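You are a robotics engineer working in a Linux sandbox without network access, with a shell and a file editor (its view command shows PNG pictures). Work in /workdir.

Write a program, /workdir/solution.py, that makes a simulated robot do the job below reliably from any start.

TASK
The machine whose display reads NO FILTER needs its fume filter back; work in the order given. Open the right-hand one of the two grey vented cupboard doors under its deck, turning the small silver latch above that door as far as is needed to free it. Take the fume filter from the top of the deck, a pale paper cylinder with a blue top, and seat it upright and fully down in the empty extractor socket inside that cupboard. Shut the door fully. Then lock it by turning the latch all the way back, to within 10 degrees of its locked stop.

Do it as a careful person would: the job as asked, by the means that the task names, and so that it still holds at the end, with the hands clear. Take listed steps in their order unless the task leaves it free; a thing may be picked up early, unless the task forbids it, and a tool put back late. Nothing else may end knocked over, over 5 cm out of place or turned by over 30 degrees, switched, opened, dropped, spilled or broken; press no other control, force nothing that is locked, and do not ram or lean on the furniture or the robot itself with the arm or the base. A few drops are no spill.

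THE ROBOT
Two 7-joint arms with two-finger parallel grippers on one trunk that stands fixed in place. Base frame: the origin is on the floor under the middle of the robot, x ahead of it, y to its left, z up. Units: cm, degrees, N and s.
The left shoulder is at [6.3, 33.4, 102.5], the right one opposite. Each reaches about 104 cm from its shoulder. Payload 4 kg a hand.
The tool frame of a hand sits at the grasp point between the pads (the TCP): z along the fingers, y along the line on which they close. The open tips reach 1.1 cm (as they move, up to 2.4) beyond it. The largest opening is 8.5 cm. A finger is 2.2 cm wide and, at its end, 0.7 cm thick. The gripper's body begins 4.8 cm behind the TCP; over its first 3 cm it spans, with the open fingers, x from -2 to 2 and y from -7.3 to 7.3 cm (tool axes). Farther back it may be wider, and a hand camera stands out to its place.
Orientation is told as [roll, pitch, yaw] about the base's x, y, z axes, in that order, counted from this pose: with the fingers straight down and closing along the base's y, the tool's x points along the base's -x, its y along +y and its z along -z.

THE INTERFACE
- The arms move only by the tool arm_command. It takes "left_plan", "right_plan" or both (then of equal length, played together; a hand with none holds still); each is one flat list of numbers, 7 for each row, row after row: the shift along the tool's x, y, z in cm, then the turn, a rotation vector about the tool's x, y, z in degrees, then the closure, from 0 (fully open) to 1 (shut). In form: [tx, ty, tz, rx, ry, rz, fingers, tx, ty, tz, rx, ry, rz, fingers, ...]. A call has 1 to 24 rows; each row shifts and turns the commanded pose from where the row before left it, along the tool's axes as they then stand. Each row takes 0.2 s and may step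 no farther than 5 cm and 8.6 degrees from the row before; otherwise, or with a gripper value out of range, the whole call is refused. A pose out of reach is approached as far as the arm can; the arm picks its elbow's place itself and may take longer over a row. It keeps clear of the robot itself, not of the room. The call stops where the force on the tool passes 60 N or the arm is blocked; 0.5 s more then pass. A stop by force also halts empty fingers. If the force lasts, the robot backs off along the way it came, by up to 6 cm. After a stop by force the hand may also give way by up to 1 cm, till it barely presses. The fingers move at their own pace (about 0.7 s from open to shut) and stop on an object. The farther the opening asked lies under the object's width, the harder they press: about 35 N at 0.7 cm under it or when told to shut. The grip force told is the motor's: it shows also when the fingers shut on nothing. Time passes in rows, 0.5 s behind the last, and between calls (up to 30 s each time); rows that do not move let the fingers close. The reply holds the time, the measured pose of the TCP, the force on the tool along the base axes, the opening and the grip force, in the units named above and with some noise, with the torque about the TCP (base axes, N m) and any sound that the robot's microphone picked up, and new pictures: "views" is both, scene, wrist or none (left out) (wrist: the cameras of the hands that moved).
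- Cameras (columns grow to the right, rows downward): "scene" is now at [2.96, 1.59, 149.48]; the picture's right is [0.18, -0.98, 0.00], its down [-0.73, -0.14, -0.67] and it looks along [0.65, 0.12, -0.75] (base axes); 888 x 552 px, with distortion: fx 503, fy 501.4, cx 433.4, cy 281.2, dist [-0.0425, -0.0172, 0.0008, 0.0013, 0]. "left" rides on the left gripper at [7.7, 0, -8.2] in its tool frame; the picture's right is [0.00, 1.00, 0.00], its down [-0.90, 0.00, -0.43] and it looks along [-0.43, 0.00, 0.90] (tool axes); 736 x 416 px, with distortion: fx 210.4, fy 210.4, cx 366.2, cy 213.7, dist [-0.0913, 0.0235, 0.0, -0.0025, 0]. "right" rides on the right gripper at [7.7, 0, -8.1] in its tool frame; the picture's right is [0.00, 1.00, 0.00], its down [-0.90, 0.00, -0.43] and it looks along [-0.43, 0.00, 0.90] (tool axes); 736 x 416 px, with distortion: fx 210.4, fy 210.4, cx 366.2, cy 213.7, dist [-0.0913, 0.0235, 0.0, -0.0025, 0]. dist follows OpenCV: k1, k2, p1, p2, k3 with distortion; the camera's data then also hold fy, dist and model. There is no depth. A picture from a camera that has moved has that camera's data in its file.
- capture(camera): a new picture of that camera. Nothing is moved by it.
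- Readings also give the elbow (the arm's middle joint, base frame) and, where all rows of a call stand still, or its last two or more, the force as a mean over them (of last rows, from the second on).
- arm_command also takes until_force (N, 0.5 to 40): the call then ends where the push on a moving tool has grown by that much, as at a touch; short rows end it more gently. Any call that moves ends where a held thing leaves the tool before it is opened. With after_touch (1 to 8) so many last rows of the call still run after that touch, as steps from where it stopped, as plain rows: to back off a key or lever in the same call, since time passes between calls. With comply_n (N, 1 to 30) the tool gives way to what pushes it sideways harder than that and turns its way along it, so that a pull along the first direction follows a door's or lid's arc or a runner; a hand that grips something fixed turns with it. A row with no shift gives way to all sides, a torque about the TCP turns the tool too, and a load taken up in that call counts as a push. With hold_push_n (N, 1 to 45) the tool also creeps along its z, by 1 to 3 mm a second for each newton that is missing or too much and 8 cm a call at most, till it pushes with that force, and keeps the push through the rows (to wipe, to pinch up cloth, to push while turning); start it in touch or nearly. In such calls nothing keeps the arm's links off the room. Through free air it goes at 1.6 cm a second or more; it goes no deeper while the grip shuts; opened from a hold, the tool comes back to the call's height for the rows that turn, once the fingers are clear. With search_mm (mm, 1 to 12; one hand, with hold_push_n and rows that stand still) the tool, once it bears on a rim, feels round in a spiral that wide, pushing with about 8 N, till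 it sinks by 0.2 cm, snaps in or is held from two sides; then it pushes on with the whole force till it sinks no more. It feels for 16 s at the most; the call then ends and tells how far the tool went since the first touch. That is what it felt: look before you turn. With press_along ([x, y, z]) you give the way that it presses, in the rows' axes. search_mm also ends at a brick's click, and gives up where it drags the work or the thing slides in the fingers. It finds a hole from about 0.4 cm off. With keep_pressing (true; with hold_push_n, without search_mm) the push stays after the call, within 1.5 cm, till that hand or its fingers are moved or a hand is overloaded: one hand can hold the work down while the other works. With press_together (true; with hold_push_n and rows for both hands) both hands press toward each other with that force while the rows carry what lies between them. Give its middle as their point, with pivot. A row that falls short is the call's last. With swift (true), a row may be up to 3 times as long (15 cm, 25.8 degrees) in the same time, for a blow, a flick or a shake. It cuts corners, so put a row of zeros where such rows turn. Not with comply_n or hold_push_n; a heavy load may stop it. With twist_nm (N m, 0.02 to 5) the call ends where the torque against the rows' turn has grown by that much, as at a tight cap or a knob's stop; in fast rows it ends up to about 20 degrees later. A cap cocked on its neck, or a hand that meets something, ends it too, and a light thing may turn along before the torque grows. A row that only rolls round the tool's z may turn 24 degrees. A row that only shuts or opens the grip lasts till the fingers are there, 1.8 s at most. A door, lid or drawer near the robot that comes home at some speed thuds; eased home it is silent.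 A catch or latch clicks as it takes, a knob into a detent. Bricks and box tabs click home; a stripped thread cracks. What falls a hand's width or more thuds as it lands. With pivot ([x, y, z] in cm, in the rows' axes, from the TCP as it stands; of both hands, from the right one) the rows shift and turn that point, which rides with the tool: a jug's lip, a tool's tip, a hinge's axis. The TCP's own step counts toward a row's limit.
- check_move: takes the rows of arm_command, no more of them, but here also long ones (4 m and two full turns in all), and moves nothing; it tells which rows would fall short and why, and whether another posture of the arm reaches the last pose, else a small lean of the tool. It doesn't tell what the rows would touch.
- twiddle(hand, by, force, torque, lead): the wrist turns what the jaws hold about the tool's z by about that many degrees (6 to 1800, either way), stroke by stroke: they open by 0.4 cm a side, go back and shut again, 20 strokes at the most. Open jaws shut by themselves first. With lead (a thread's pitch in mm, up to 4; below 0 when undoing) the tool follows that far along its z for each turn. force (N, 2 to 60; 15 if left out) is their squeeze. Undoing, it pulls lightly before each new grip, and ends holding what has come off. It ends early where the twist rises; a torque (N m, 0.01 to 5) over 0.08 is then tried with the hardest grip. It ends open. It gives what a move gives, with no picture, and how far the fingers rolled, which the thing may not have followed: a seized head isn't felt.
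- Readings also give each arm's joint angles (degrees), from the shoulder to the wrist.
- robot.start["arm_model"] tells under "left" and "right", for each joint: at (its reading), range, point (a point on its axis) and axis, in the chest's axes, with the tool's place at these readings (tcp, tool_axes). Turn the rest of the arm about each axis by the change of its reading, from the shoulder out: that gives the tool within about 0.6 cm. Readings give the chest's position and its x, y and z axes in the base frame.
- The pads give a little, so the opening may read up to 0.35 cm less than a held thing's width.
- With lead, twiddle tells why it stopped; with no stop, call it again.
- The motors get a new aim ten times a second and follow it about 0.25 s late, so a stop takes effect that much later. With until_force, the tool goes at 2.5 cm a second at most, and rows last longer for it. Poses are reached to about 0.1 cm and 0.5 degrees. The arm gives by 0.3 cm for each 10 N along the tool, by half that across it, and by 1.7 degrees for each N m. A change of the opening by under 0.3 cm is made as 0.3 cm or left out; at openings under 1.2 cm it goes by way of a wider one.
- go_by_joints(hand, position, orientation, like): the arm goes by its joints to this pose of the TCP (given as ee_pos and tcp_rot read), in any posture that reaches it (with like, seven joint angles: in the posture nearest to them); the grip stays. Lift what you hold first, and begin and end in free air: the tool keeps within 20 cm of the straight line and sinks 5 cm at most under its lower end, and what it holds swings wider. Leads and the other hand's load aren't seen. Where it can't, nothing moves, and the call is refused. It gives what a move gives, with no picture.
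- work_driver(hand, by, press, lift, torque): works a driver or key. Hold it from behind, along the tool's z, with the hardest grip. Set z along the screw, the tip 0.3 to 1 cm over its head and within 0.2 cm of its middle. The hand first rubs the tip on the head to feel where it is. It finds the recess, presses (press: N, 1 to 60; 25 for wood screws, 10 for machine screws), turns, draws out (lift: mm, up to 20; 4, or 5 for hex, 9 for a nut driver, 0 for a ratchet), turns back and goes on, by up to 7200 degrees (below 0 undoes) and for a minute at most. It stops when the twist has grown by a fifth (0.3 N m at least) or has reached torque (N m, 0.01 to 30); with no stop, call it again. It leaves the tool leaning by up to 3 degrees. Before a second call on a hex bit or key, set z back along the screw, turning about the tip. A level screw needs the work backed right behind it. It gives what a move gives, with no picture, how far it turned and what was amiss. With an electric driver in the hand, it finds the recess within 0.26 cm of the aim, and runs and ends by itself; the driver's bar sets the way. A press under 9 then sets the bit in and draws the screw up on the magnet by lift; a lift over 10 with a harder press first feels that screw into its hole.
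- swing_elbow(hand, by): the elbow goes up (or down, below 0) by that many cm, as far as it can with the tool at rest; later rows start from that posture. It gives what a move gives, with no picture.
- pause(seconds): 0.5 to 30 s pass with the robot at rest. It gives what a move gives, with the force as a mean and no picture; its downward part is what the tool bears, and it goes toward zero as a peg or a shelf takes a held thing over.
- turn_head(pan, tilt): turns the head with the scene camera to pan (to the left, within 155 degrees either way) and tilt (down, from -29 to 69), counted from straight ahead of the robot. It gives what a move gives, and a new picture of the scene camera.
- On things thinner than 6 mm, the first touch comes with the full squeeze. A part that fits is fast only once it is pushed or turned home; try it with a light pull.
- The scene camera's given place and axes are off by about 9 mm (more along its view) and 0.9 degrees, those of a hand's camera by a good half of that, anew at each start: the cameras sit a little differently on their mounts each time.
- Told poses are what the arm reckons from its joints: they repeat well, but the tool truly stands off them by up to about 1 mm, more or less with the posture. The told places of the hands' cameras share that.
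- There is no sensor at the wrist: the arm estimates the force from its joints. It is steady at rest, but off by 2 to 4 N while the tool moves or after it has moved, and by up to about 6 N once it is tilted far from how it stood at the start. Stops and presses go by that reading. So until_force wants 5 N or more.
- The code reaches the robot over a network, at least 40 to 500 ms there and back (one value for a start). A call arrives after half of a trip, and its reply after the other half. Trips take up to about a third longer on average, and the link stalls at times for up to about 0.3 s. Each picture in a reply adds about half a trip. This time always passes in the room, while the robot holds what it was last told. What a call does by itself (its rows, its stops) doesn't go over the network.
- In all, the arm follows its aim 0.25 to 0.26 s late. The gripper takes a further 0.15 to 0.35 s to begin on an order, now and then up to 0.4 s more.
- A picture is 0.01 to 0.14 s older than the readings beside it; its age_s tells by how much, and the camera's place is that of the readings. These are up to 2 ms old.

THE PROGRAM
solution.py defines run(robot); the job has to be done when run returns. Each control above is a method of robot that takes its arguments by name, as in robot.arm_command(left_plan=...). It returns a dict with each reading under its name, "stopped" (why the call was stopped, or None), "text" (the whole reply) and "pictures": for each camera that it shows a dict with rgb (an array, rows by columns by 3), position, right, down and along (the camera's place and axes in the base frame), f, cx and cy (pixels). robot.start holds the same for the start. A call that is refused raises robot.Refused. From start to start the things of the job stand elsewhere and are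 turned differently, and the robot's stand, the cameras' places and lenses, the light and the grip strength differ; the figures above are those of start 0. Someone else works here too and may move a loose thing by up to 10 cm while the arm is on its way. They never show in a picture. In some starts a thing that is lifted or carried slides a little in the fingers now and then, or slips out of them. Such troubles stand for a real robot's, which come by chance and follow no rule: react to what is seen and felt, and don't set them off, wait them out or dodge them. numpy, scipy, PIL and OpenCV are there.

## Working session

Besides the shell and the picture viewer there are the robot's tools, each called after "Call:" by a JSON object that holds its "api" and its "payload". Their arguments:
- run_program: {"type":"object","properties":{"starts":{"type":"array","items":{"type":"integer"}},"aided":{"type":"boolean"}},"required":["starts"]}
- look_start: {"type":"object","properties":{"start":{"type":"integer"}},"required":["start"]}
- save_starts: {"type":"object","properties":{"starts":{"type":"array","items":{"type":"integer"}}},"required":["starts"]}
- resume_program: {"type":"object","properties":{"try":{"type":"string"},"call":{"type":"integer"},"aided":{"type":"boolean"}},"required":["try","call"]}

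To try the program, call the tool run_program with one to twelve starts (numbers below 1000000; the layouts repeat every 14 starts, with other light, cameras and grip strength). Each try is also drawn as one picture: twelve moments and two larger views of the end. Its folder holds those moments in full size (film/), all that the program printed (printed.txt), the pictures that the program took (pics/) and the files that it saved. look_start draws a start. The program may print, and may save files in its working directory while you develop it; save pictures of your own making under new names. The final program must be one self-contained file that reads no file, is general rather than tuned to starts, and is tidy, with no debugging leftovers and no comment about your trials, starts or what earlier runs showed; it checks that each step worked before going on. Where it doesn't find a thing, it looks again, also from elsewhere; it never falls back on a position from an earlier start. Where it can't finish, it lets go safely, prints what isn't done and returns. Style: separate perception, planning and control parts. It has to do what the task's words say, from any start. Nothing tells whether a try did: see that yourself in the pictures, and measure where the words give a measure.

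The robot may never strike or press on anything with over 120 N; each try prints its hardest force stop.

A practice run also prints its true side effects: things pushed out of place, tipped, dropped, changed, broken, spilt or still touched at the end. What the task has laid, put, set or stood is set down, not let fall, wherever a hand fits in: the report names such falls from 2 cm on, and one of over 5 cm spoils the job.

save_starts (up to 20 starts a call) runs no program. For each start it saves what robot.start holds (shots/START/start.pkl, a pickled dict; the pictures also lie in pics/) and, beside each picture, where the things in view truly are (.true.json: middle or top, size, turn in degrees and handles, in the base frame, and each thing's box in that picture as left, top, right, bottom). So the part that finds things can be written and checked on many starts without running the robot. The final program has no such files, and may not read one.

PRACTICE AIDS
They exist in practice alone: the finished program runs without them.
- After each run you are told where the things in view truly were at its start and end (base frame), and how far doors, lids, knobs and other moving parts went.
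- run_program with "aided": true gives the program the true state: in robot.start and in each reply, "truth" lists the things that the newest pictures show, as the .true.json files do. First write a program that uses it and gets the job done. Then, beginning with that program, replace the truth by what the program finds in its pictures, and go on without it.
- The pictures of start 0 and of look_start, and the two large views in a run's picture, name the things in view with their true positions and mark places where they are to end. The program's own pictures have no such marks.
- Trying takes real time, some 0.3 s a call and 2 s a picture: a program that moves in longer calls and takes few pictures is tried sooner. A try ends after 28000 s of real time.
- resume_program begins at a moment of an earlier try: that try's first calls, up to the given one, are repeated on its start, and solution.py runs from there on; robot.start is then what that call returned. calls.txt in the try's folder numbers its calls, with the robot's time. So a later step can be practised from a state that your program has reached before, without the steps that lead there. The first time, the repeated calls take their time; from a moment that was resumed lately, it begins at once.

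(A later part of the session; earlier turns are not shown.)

View /workdir/pics/m0.png

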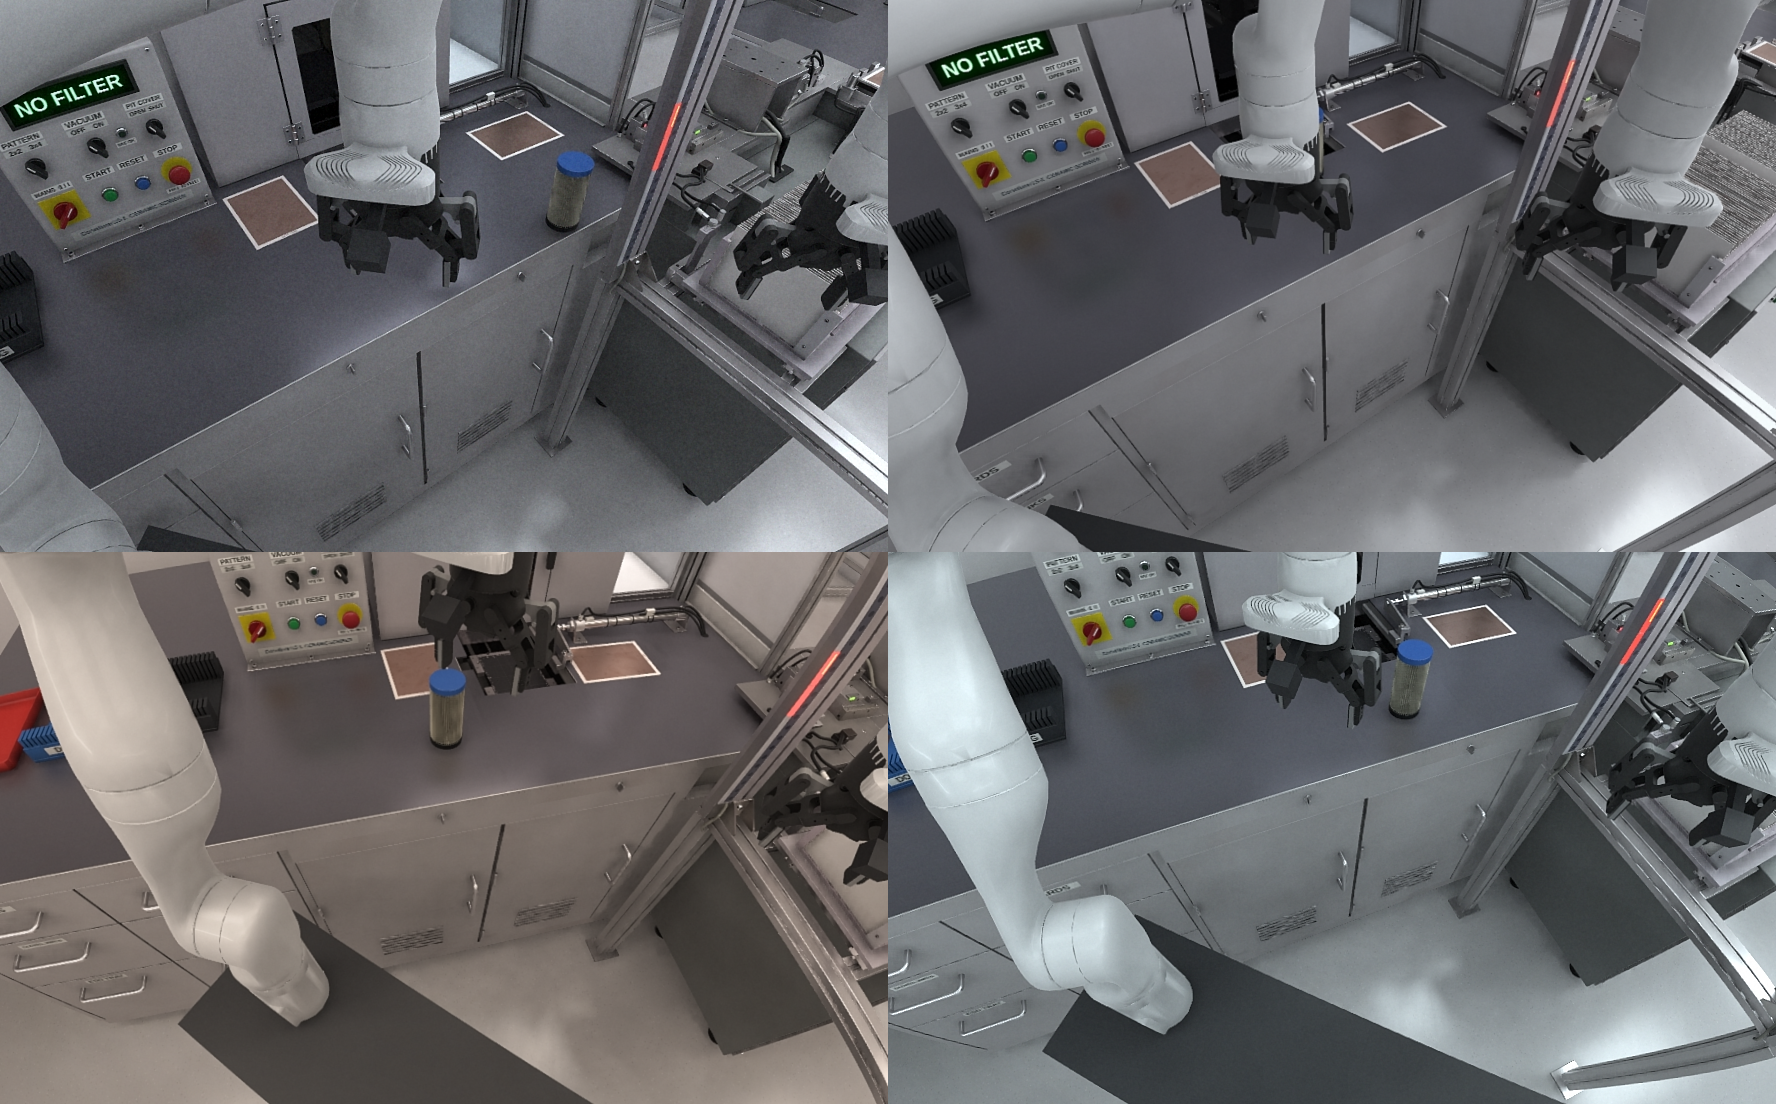

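View /workdir/pics/m1.png

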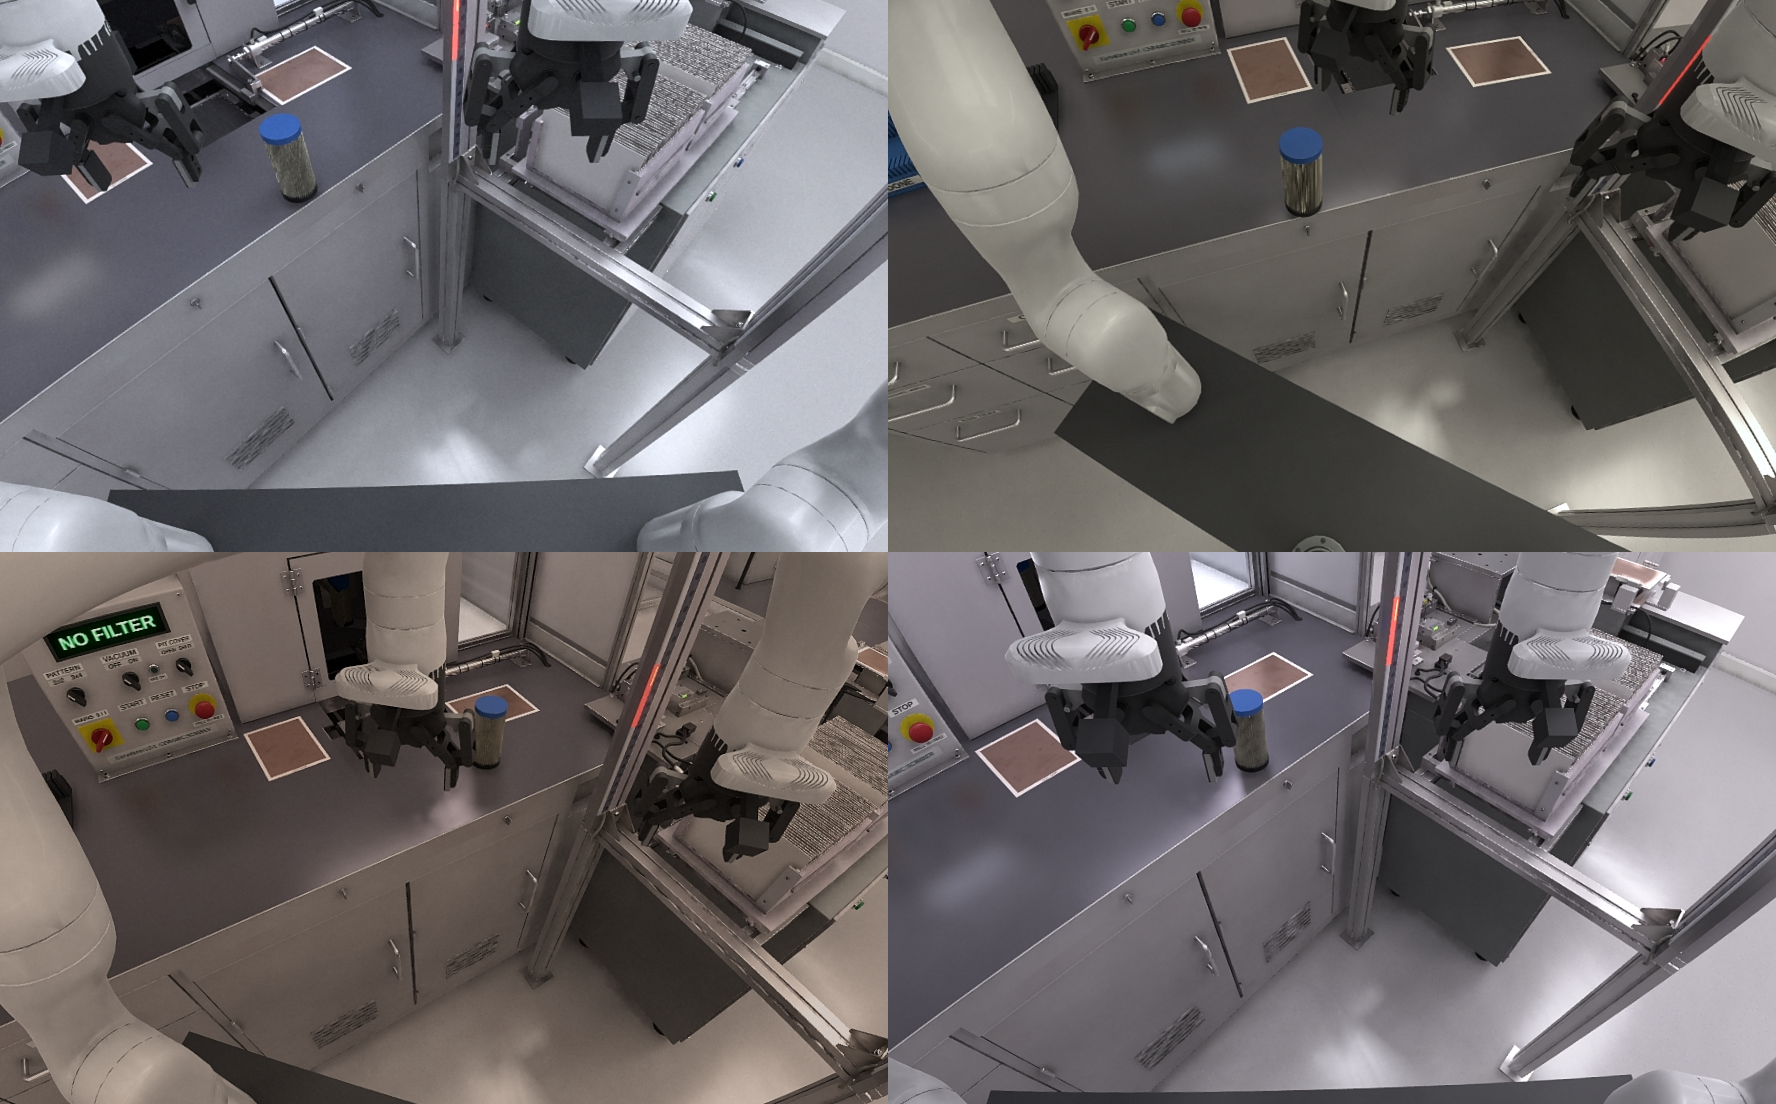

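View /workdir/pics/m2.png

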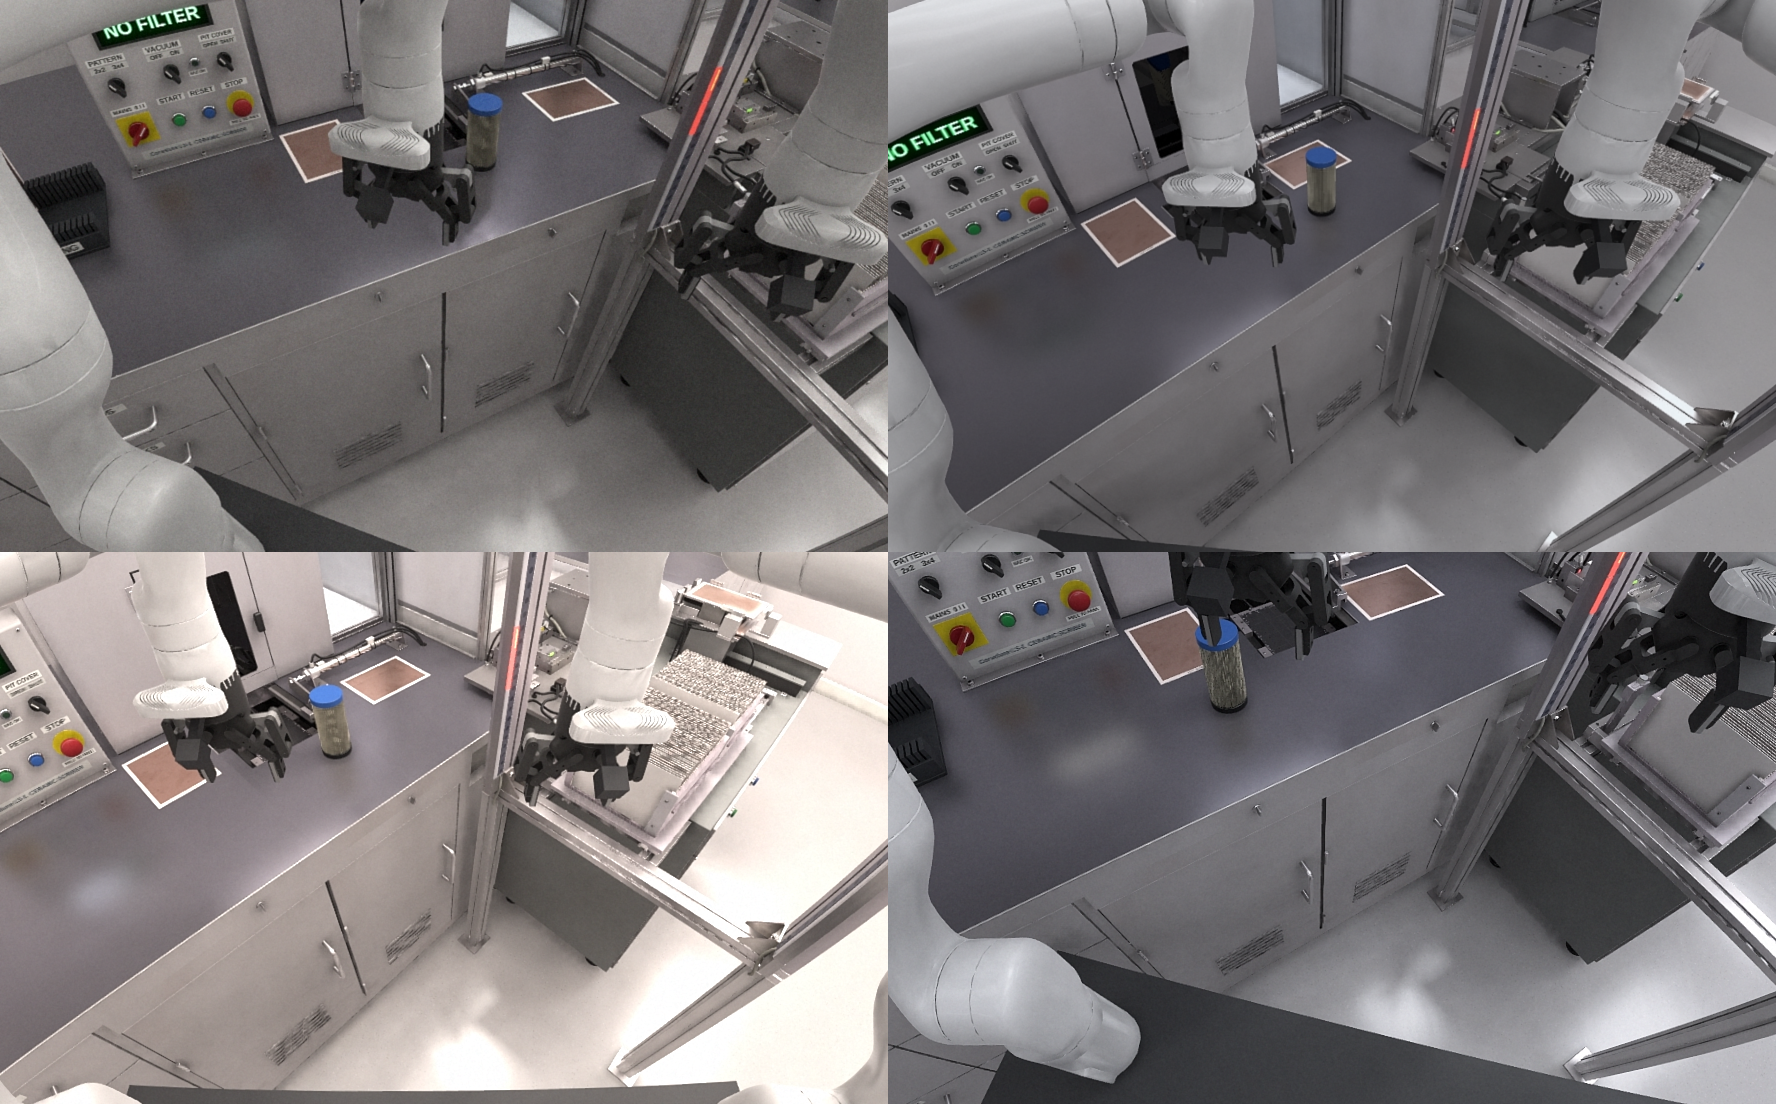

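View /workdir/pics/m3.png

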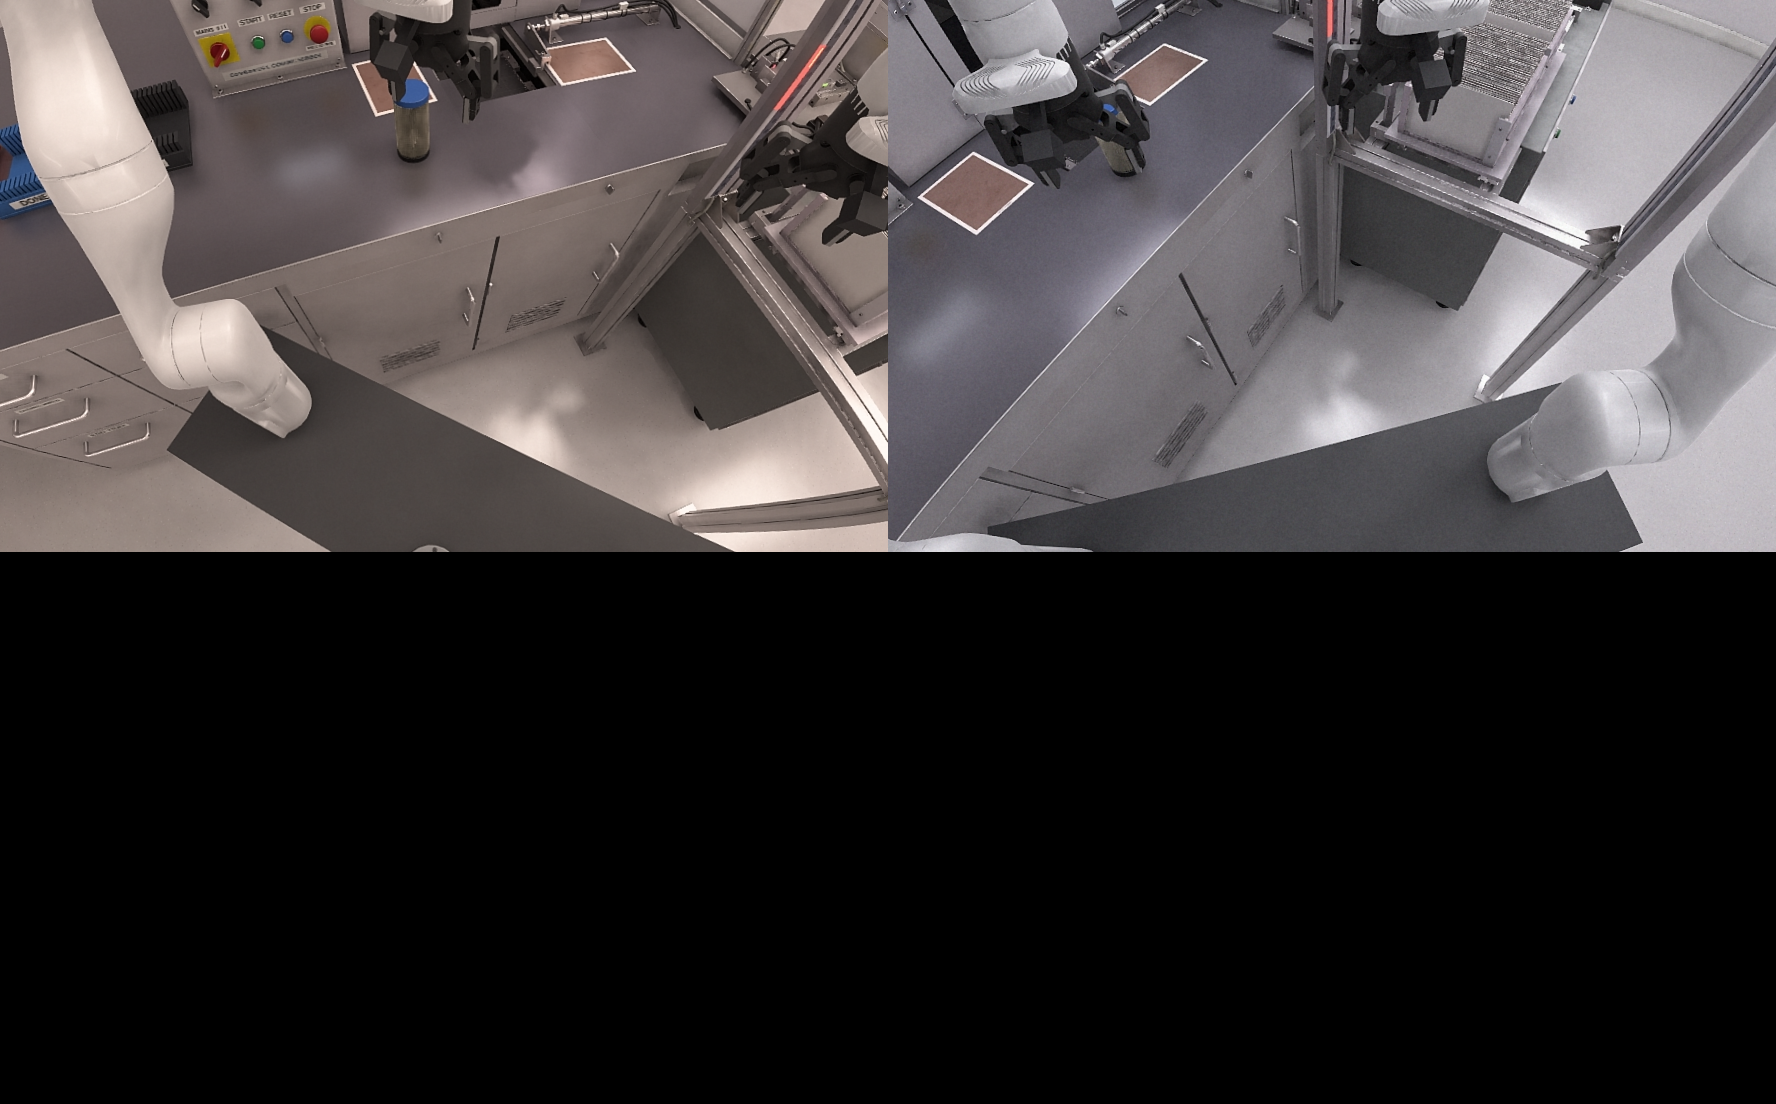

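```bash
mkdir -p /workdir/dev; cd /workdir; cat > dev/lib.py <<'EOF'
import numpy as np, cv2, json, pickle
from scipy.spatial.transform import Rotation as Rot
def load(path):
    d=json.load(open(path[:-4]+'.json'))
    d={k:(np.array(v,float) if isinstance(v,list) else v) for k,v in d.items()}
    d['rgb']=cv2.imread(path)[:,:,::-1].copy()
    return d
def KR(p):
    K=np.array([[p['f'],0,p['cx']],[0,p.get('fy',p['f']),p['cy']],[0,0,1.]])
    R=np.array([p['right'],p['down'],p['along']],float)
    return K,R
def proj(p,X):
    K,R=KR(p); X=np.atleast_2d(X).astype(float)
    c=(X-p['position'])@R.T
    uv,_=cv2.projectPoints(c,np.zeros(3),np.zeros(3),K,np.array(p['dist'],float))
    return uv.reshape(-1,2)
def ray(p,uv):
    K,R=KR(p)
    x=cv2.undistortPointsIter(np.array(uv,float).reshape(-1,1,2),K,np.array(p['dist'],float),None,None,(3,50,1e-9)).reshape(-1,2)
    d=np.c_[x,np.ones(len(x))]@R
    return d/np.linalg.norm(d,axis=1,keepdims=True)
def hit(p,uv,nrm,d0):
    d=ray(p,uv); nrm=np.array(nrm,float)
    t=(d0-p['position']@nrm)/(d@nrm)
    return p['position']+t[:,None]*d
s=np.sqrt(.5)
U=np.array([s,-s,0]);N=np.array([s,s,0]);Z=np.array([0,0,1.])
M=np.array([U,N,Z])
LATCH={0:(50.5,46.8),1:(55.5,51.8),2:(45.5,51.8),3:(50.5,51.8),4:(40.5,56.8),5:(45.5,46.8),6:(45.5,51.8),7:(45.5,51.8),8:(50.5,56.8),9:(50.5,46.8),10:(45.5,51.8),11:(50.5,46.8),12:(50.5,46.8),13:(50.5,46.8)}
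def origin(i):
    u,n=LATCH[i%14]; return u*U+n*N
def tri(os_,ds):
    A=np.zeros((3,3));b=np.zeros(3)
    for o,d in zip(os_,ds):
        P=np.eye(3)-np.outer(d,d);A+=P;b+=P@o
    return np.linalg.solve(A,b)
EOF
python3 -c "
import sys; sys.path.insert(0,'dev')
from lib import *
for i in range(14):
    T={}
    for c in ['scene','left','right']:
        for t in json.load(open(f'shots/{i}/pics/000_{c}.true.json'))['things']: T[t['name']]=t
    o=origin(i)
    print(i,np.round(M@(np.array(T['fume filter']['centre'])-o),1),np.round(M@(np.array(T['first filter cupboard door']['pivot'])-o),1),np.round(M@(np.array(T['first filter cupboard door']['handles'][0])-o),1),np.round(M@(np.array(T['first filter cupboard latch']['handles'][0])-o),1),np.round(M@(np.array(T['first filter cupboard latch']['centre'])-o),1))
p=load('shots/4/pics/000_scene.png');o=origin(4)
print('post feet',np.round((hit(p,[(449,343),(598,463)],Z,0)-o)@M.T,1))
print('dark box feet',np.round((hit(p,[(572,362),(488,298)],Z,0)-o)@M.T,1))
f=(hit(p,[(449,343)],Z,0)[0])@U
print('bar',np.round((hit(p,[(465,175),(725,345),(458,30)],U,f)-o)@M.T,1))
im=cv2.imread('shots/4/pics/000_scene.png')
cv2.imwrite('pics/z.png',cv2.resize(im[100:480,150:780],None,fx=2.5,fy=2.5,interpolation=cv2.INTER_CUBIC))
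"
```

```text
0 [13.5  3.5 93. ] [-22.1  -0.6  86. ] [10.7 -3.7 49.8] [-0.  -1.3 82.4] [-1.4  2.6 79.4]
1 [-9.9 23.8 93. ] [-22.1  -0.6  86. ] [10.7 -3.7 49.8] [ 0.  -1.2 82.4] [-1.4  2.6 79.4]
2 [-30.9  15.8  93. ] [-22.1  -0.5  86. ] [10.7 -3.8 49.8] [ 0.  -1.3 82.4] [-1.4  2.5 79.4]
3 [-9.8 11.3 93. ] [-22.1  -0.6  86. ] [10.7 -3.8 49.8] [-0.  -1.3 82.4] [-1.4  2.5 79.4]
4 [-10.    3.5  93. ] [-22.   -0.6  86. ] [10.7 -3.8 49.8] [ 0.  -1.3 82.4] [-1.4  2.5 79.4]
5 [-35.1   2.5  93. ] [-22.1  -0.6  86. ] [10.6 -3.8 49.8] [-0.  -1.3 82.4] [-1.4  2.6 79.4]
6 [ 3.9 13.4 93. ] [-22.2  -0.6  86. ] [10.7 -3.8 49.8] [-0.  -1.2 82.4] [-1.4  2.6 79.4]
7 [-2.6  5.9 93. ] [-22.1  -0.5  86. ] [10.7 -3.8 49.8] [ 0.  -1.3 82.4] [-1.4  2.5 79.4]
8 [-4.  20.2 93. ] [-22.1  -0.6  86. ] [10.7 -3.8 49.8] [ 0.1 -1.3 82.4] [-1.4  2.5 79.4]
9 [ 4.9 16.5 93. ] [-22.1  -0.6  86. ] [10.7 -3.7 49.8] [-0.  -1.3 82.4] [-1.4  2.6 79.4]
10 [-3.4 19.1 93. ] [-22.2  -0.6  86. ] [10.7 -3.8 49.8] [-0.  -1.2 82.4] [-1.4  2.6 79.4]
11 [-29.9  19.9  93. ] [-22.1  -0.6  86. ] [10.7 -3.7 49.8] [-0.  -1.3 82.4] [-1.4  2.6 79.4]
12 [-34.3  17.8  93. ] [-22.1  -0.6  86. ] [10.7 -3.8 49.8] [-0.  -1.3 82.4] [-1.4  2.6 79.4]
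13 [-12.3  17.8  93. ] [-22.1  -0.6  86. ] [10.7 -3.8 49.8] [-0.  -1.3 82.4] [-1.4  2.6 79.4]
post feet [[ 18.5  -8.5   0. ]
 [ 19.6 -68.1   0. ]]
dark box feet [[ 41.7 -43.4   0. ]
 [ 41.8  -6.5   0. ]]
bar [[ 18.5 -10.   79.2]
 [ 18.5 -66.5  79.1]
 [ 18.5  -6.4 108.4]]
```

View /workdir/pics/z.png

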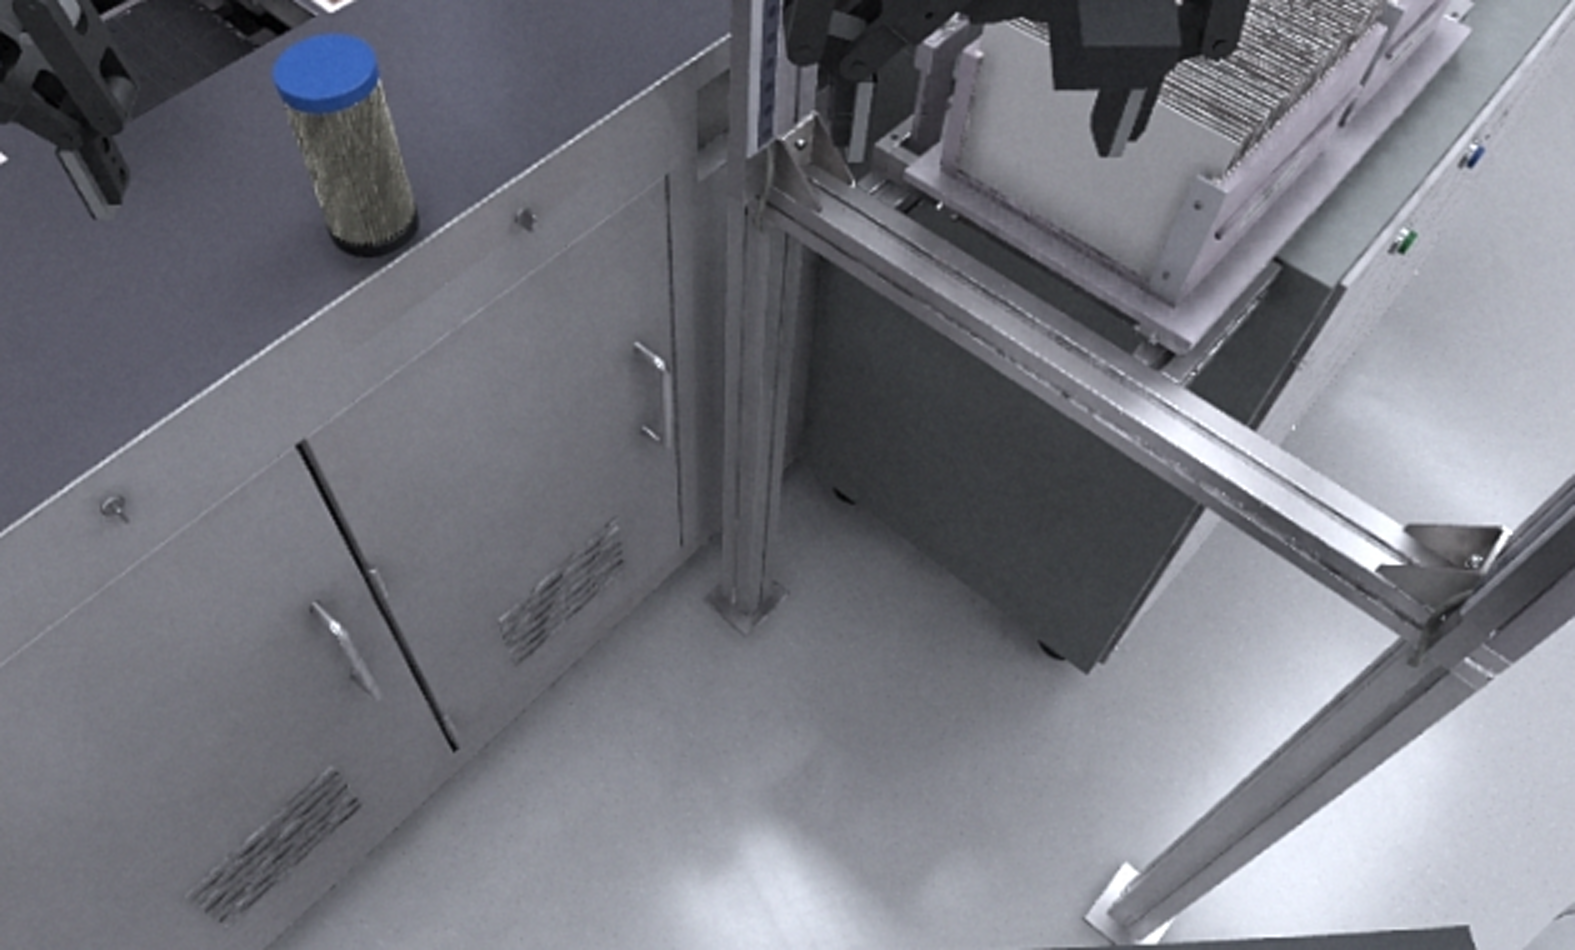

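```bash
cd /workdir; cat > solution.py <<'EOF'
def run(robot):
    for pan,tilt in [(100,35),(55,15),(-50,25),(-100,35),(-30,-15),(0,69)]:
        r=robot.turn_head(pan=pan,tilt=tilt)
        print(r['text'][-300:], r['pictures']['scene']['position'])
    print(r.keys())
    print(robot.check_move(right_plan=[0,0,-5,0,0,0,0]))
    print([a for a in dir(robot) if not a.startswith('_')])
EOF
```

```text
(no output)
```

Call:
{"api": "run_program", "payload": {"starts": [0]}}

```text
start 0: the program ran to its end; ended at 12 s after 7 calls; force stops 0; side effects: none; picture: runs/002_start0/film.png
truly, at the start (base frame, cm): first filter cupboard door middle [66.9, 0.2, 43.7], turned to 0.0 degrees (shut 0.0, open 95.0); fume filter middle [80.8, -9.7, 93.0], turned 141.0 degrees; first filter cupboard latch middle [69.6, 0.2, 79.4], turned to 25.0 degrees (shut 0.0, open 90.0); ceramic blank middle [64.8, -42.8, 90.5], turned -45.0 degrees; ceramic blank middle [65.3, -43.2, 90.4], turned -45.0 degrees; ceramic blank middle [65.7, -43.6, 90.4], turned -45.0 degrees; ceramic blank middle [66.1, -44.1, 90.4], turned -45.0 degrees; ceramic blank middle [66.5, -44.6, 90.5], turned -45.0 degrees; ceramic blank middle [67.0, -45.0, 90.5], turned -45.0 degrees; ceramic blank middle [67.4, -45.4, 90.5], turned -45.0 degrees; ceramic blank middle [67.9, -45.8, 90.4], turned -45.0 degrees; ceramic blank middle [68.3, -46.3, 90.5], turned -45.0 degrees; ceramic blank middle [68.8, -46.7, 90.4], turned -45.0 degrees; ceramic blank middle [69.2, -47.1, 90.5], turned -45.0 degrees; ceramic blank middle [69.6, -47.6, 90.4], turned -45.0 degrees; ceramic blank middle [70.1, -47.9, 90.5], turned -45.0 degrees
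truly, at the end (base frame, cm): first filter cupboard door middle [66.9, 0.2, 43.7], turned to 0.0 degrees (shut 0.0, open 95.0); fume filter middle [80.8, -9.7, 93.0], turned 141.0 degrees; first filter cupboard latch middle [69.6, 0.2, 79.4], turned to 25.0 degrees (shut 0.0, open 90.0); ceramic blank middle [64.8, -42.8, 90.5], turned -45.0 degrees; ceramic blank middle [65.3, -43.2, 90.4], turned -45.0 degrees; ceramic blank middle [65.7, -43.6, 90.4], turned -45.0 degrees; ceramic blank middle [66.1, -44.1, 90.4], turned -45.0 degrees; ceramic blank middle [66.5, -44.6, 90.5], turned -45.0 degrees; ceramic blank middle [67.0, -45.0, 90.5], turned -45.0 degrees; ceramic blank middle [67.4, -45.4, 90.5], turned -45.0 degrees; ceramic blank middle [67.9, -45.8, 90.4], turned -45.0 degrees; ceramic blank middle [68.3, -46.3, 90.5], turned -45.0 degrees; ceramic blank middle [68.8, -46.7, 90.4], turned -45.0 degrees; ceramic blank middle [69.2, -47.1, 90.5], turned -45.0 degrees; ceramic blank middle [69.6, -47.6, 90.4], turned -45.0 degrees; ceramic blank middle [70.1, -47.9, 90.5], turned -45.0 degrees
truly, parts that move: first filter cupboard door turns from 0 (shut) to 95 (open) degrees: 0 at the start, 0 to 0 on the way, 0 at the end; first filter cupboard latch turns from 0 (shut) to 90 (open) degrees: 25 at the start, 25 to 25 on the way, 25 at the end
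orque: [0.01, -0.01, 0.0]
right_opening: 8.51
right_grip_force: 0.0
right_joint angles: [125.9, -28.5, 92.7, 87.0, 28.5, 91.3, 147.9]
right_elbow: [18.42, -48.08, 139.8]
chest position: [-0.01, -0.0, 102.47]
chest axes: [[1.0, 0.0, 0.0], [0.0, 1.0, 0.0], [0.0, 0.0, 1.0]]
head pan, tilt: [99.9, 35.1] [ -7.29   9.7  151.62]
_torque: [0.0, 0.02, 0.0]
right_opening: 8.51
right_grip_force: 0.2
right_joint angles: [125.9, -28.5, 92.7, 87.0, 28.5, 91.3, 147.9]
right_elbow: [18.42, -48.08, 139.8]
chest position: [-0.01, -0.0, 102.47]
chest axes: [[1.0, 0.0, 0.0], [0.0, 1.0, 0.0], [0.0, 0.0, 1.0]]
head pan, tilt: [55.0, 15.1] [  0.46   8.66 155.21]
rque: [0.01, 0.02, 0.01]
right_opening: 8.51
right_grip_force: 0.0
right_joint angles: [125.9, -28.5, 92.7, 87.0, 28.5, 91.3, 147.9]
right_elbow: [18.42, -48.08, 139.8]
chest position: [-0.01, -0.0, 102.47]
chest axes: [[1.0, 0.0, 0.0], [0.0, 1.0, 0.0], [0.0, 0.0, 1.0]]
head pan, tilt: [-50.1, 25.0] [  1.06  -7.95 153.4 ]
que: [-0.01, 0.01, 0.0]
right_opening: 8.51
right_grip_force: 0.0
right_joint angles: [125.9, -28.5, 92.7, 87.0, 28.5, 91.3, 147.9]
right_elbow: [18.42, -48.08, 139.8]
chest position: [-0.01, -0.0, 102.47]
chest axes: [[1.0, 0.0, 0.0], [0.0, 1.0, 0.0], [0.0, 0.0, 1.0]]
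head pan, tilt: [-100.0, 34.9] [ -7.31  -9.71 151.64]
rque: [0.01, 0.01, 0.0]
right_opening: 8.51
right_grip_force: 0.1
right_joint angles: [125.9, -28.5, 92.7, 87.0, 28.5, 91.3, 147.9]
right_elbow: [18.42, -48.08, 139.8]
chest position: [-0.01, -0.0, 102.47]
chest axes: [[1.0, 0.0, 0.0], [0.0, 1.0, 0.0], [0.0, 0.0, 1.0]]
head pan, tilt: [-30.1, -14.9] [  2.43  -4.66 160.54]
_torque: [0.01, 0.01, 0.0]
right_opening: 8.51
right_grip_force: 0.0
right_joint angles: [125.9, -28.5, 92.7, 87.0, 28.5, 91.3, 147.9]
right_elbow: [18.42, -48.08, 139.8]
chest position: [-0.01, -0.0, 102.47]
chest axes: [[1.0, 0.0, 0.0], [0.0, 1.0, 0.0], [0.0, 0.0, 1.0]]
head pan, tilt: [0.0, 68.8] [  0.45   0.   146.8 ]
dict_keys(['stopped', 'text', 'time', 'left_ee_pos', 'left_tcp_rot', 'left_ft_force', 'left_wrist_torque', 'left_opening', 'left_grip_force', 'left_joint angles', 'left_elbow', 'right_ee_pos', 'right_tcp_rot', 'right_ft_force', 'right_wrist_torque', 'right_opening', 'right_grip_force', 'right_joint angles', 'right_elbow', 'chest position', 'chest axes', 'head pan, tilt', 'pictures'])
{'stopped': None, 'text': 'every row is in reach', 'every row is in reach': '', 'pictures': {}}
['Refused', 'start']
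```

```bash
cd /workdir; ls runs/002_start0 runs/002_start0/pics runs/002_start0/film; cat runs/002_start0/calls.txt; cat > dev/mont.py <<'EOF'
import sys,cv2,numpy as np
out,cols,scale=sys.argv[1],int(sys.argv[2]),float(sys.argv[3])
ims=[cv2.imread(f) for f in sys.argv[4:]]
ims=[cv2.resize(i,None,fx=scale,fy=scale,interpolation=cv2.INTER_AREA if scale<1 else cv2.INTER_CUBIC) for i in ims]
h=max(i.shape[0] for i in ims);w=max(i.shape[1] for i in ims)
rows=-(-len(ims)//cols)
c=np.zeros((rows*h,cols*w,3),np.uint8)
for k,(i,f) in enumerate(zip(ims,sys.argv[4:])):
    y,x=k//cols*h,k%cols*w
    c[y:y+i.shape[0],x:x+i.shape[1]]=i
    cv2.putText(c,'/'.join(f.split('/')[1::2])[-30:],(x+3,y+12),0,0.4,(0,255,255),1)
cv2.imwrite(out,c)
EOF
python3 dev/mont.py pics/z.png 3 0.66 $(ls runs/002_start0/pics/*scene.png | tail -6)
```

```text
runs/002_start0:
calls.txt
film
film.png
pics
printed.txt
solution.py

runs/002_start0/film:
00_0s.png
01_2s.png
02_2s.png
03_4s.png
04_6s.png
05_6s.png
06_8s.png
07_8s.png
08_10s.png
09_12s.png
10_12s.png
11_12s.png

runs/002_start0/pics:
000_left.json
000_left.png
000_right.json
000_right.png
000_scene.json
000_scene.png
001_scene.json
001_scene.png
002_scene.json
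002_scene.png
003_scene.json
003_scene.png
004_scene.json
004_scene.png
005_scene.json
005_scene.png
006_scene.json
006_scene.png
1 2.1 s turn_head
2 3.9 s turn_head
3 6.3 s turn_head
4 8.0 s turn_head
5 10.0 s turn_head
6 12.2 s turn_head
7 12.4 s check_move
```

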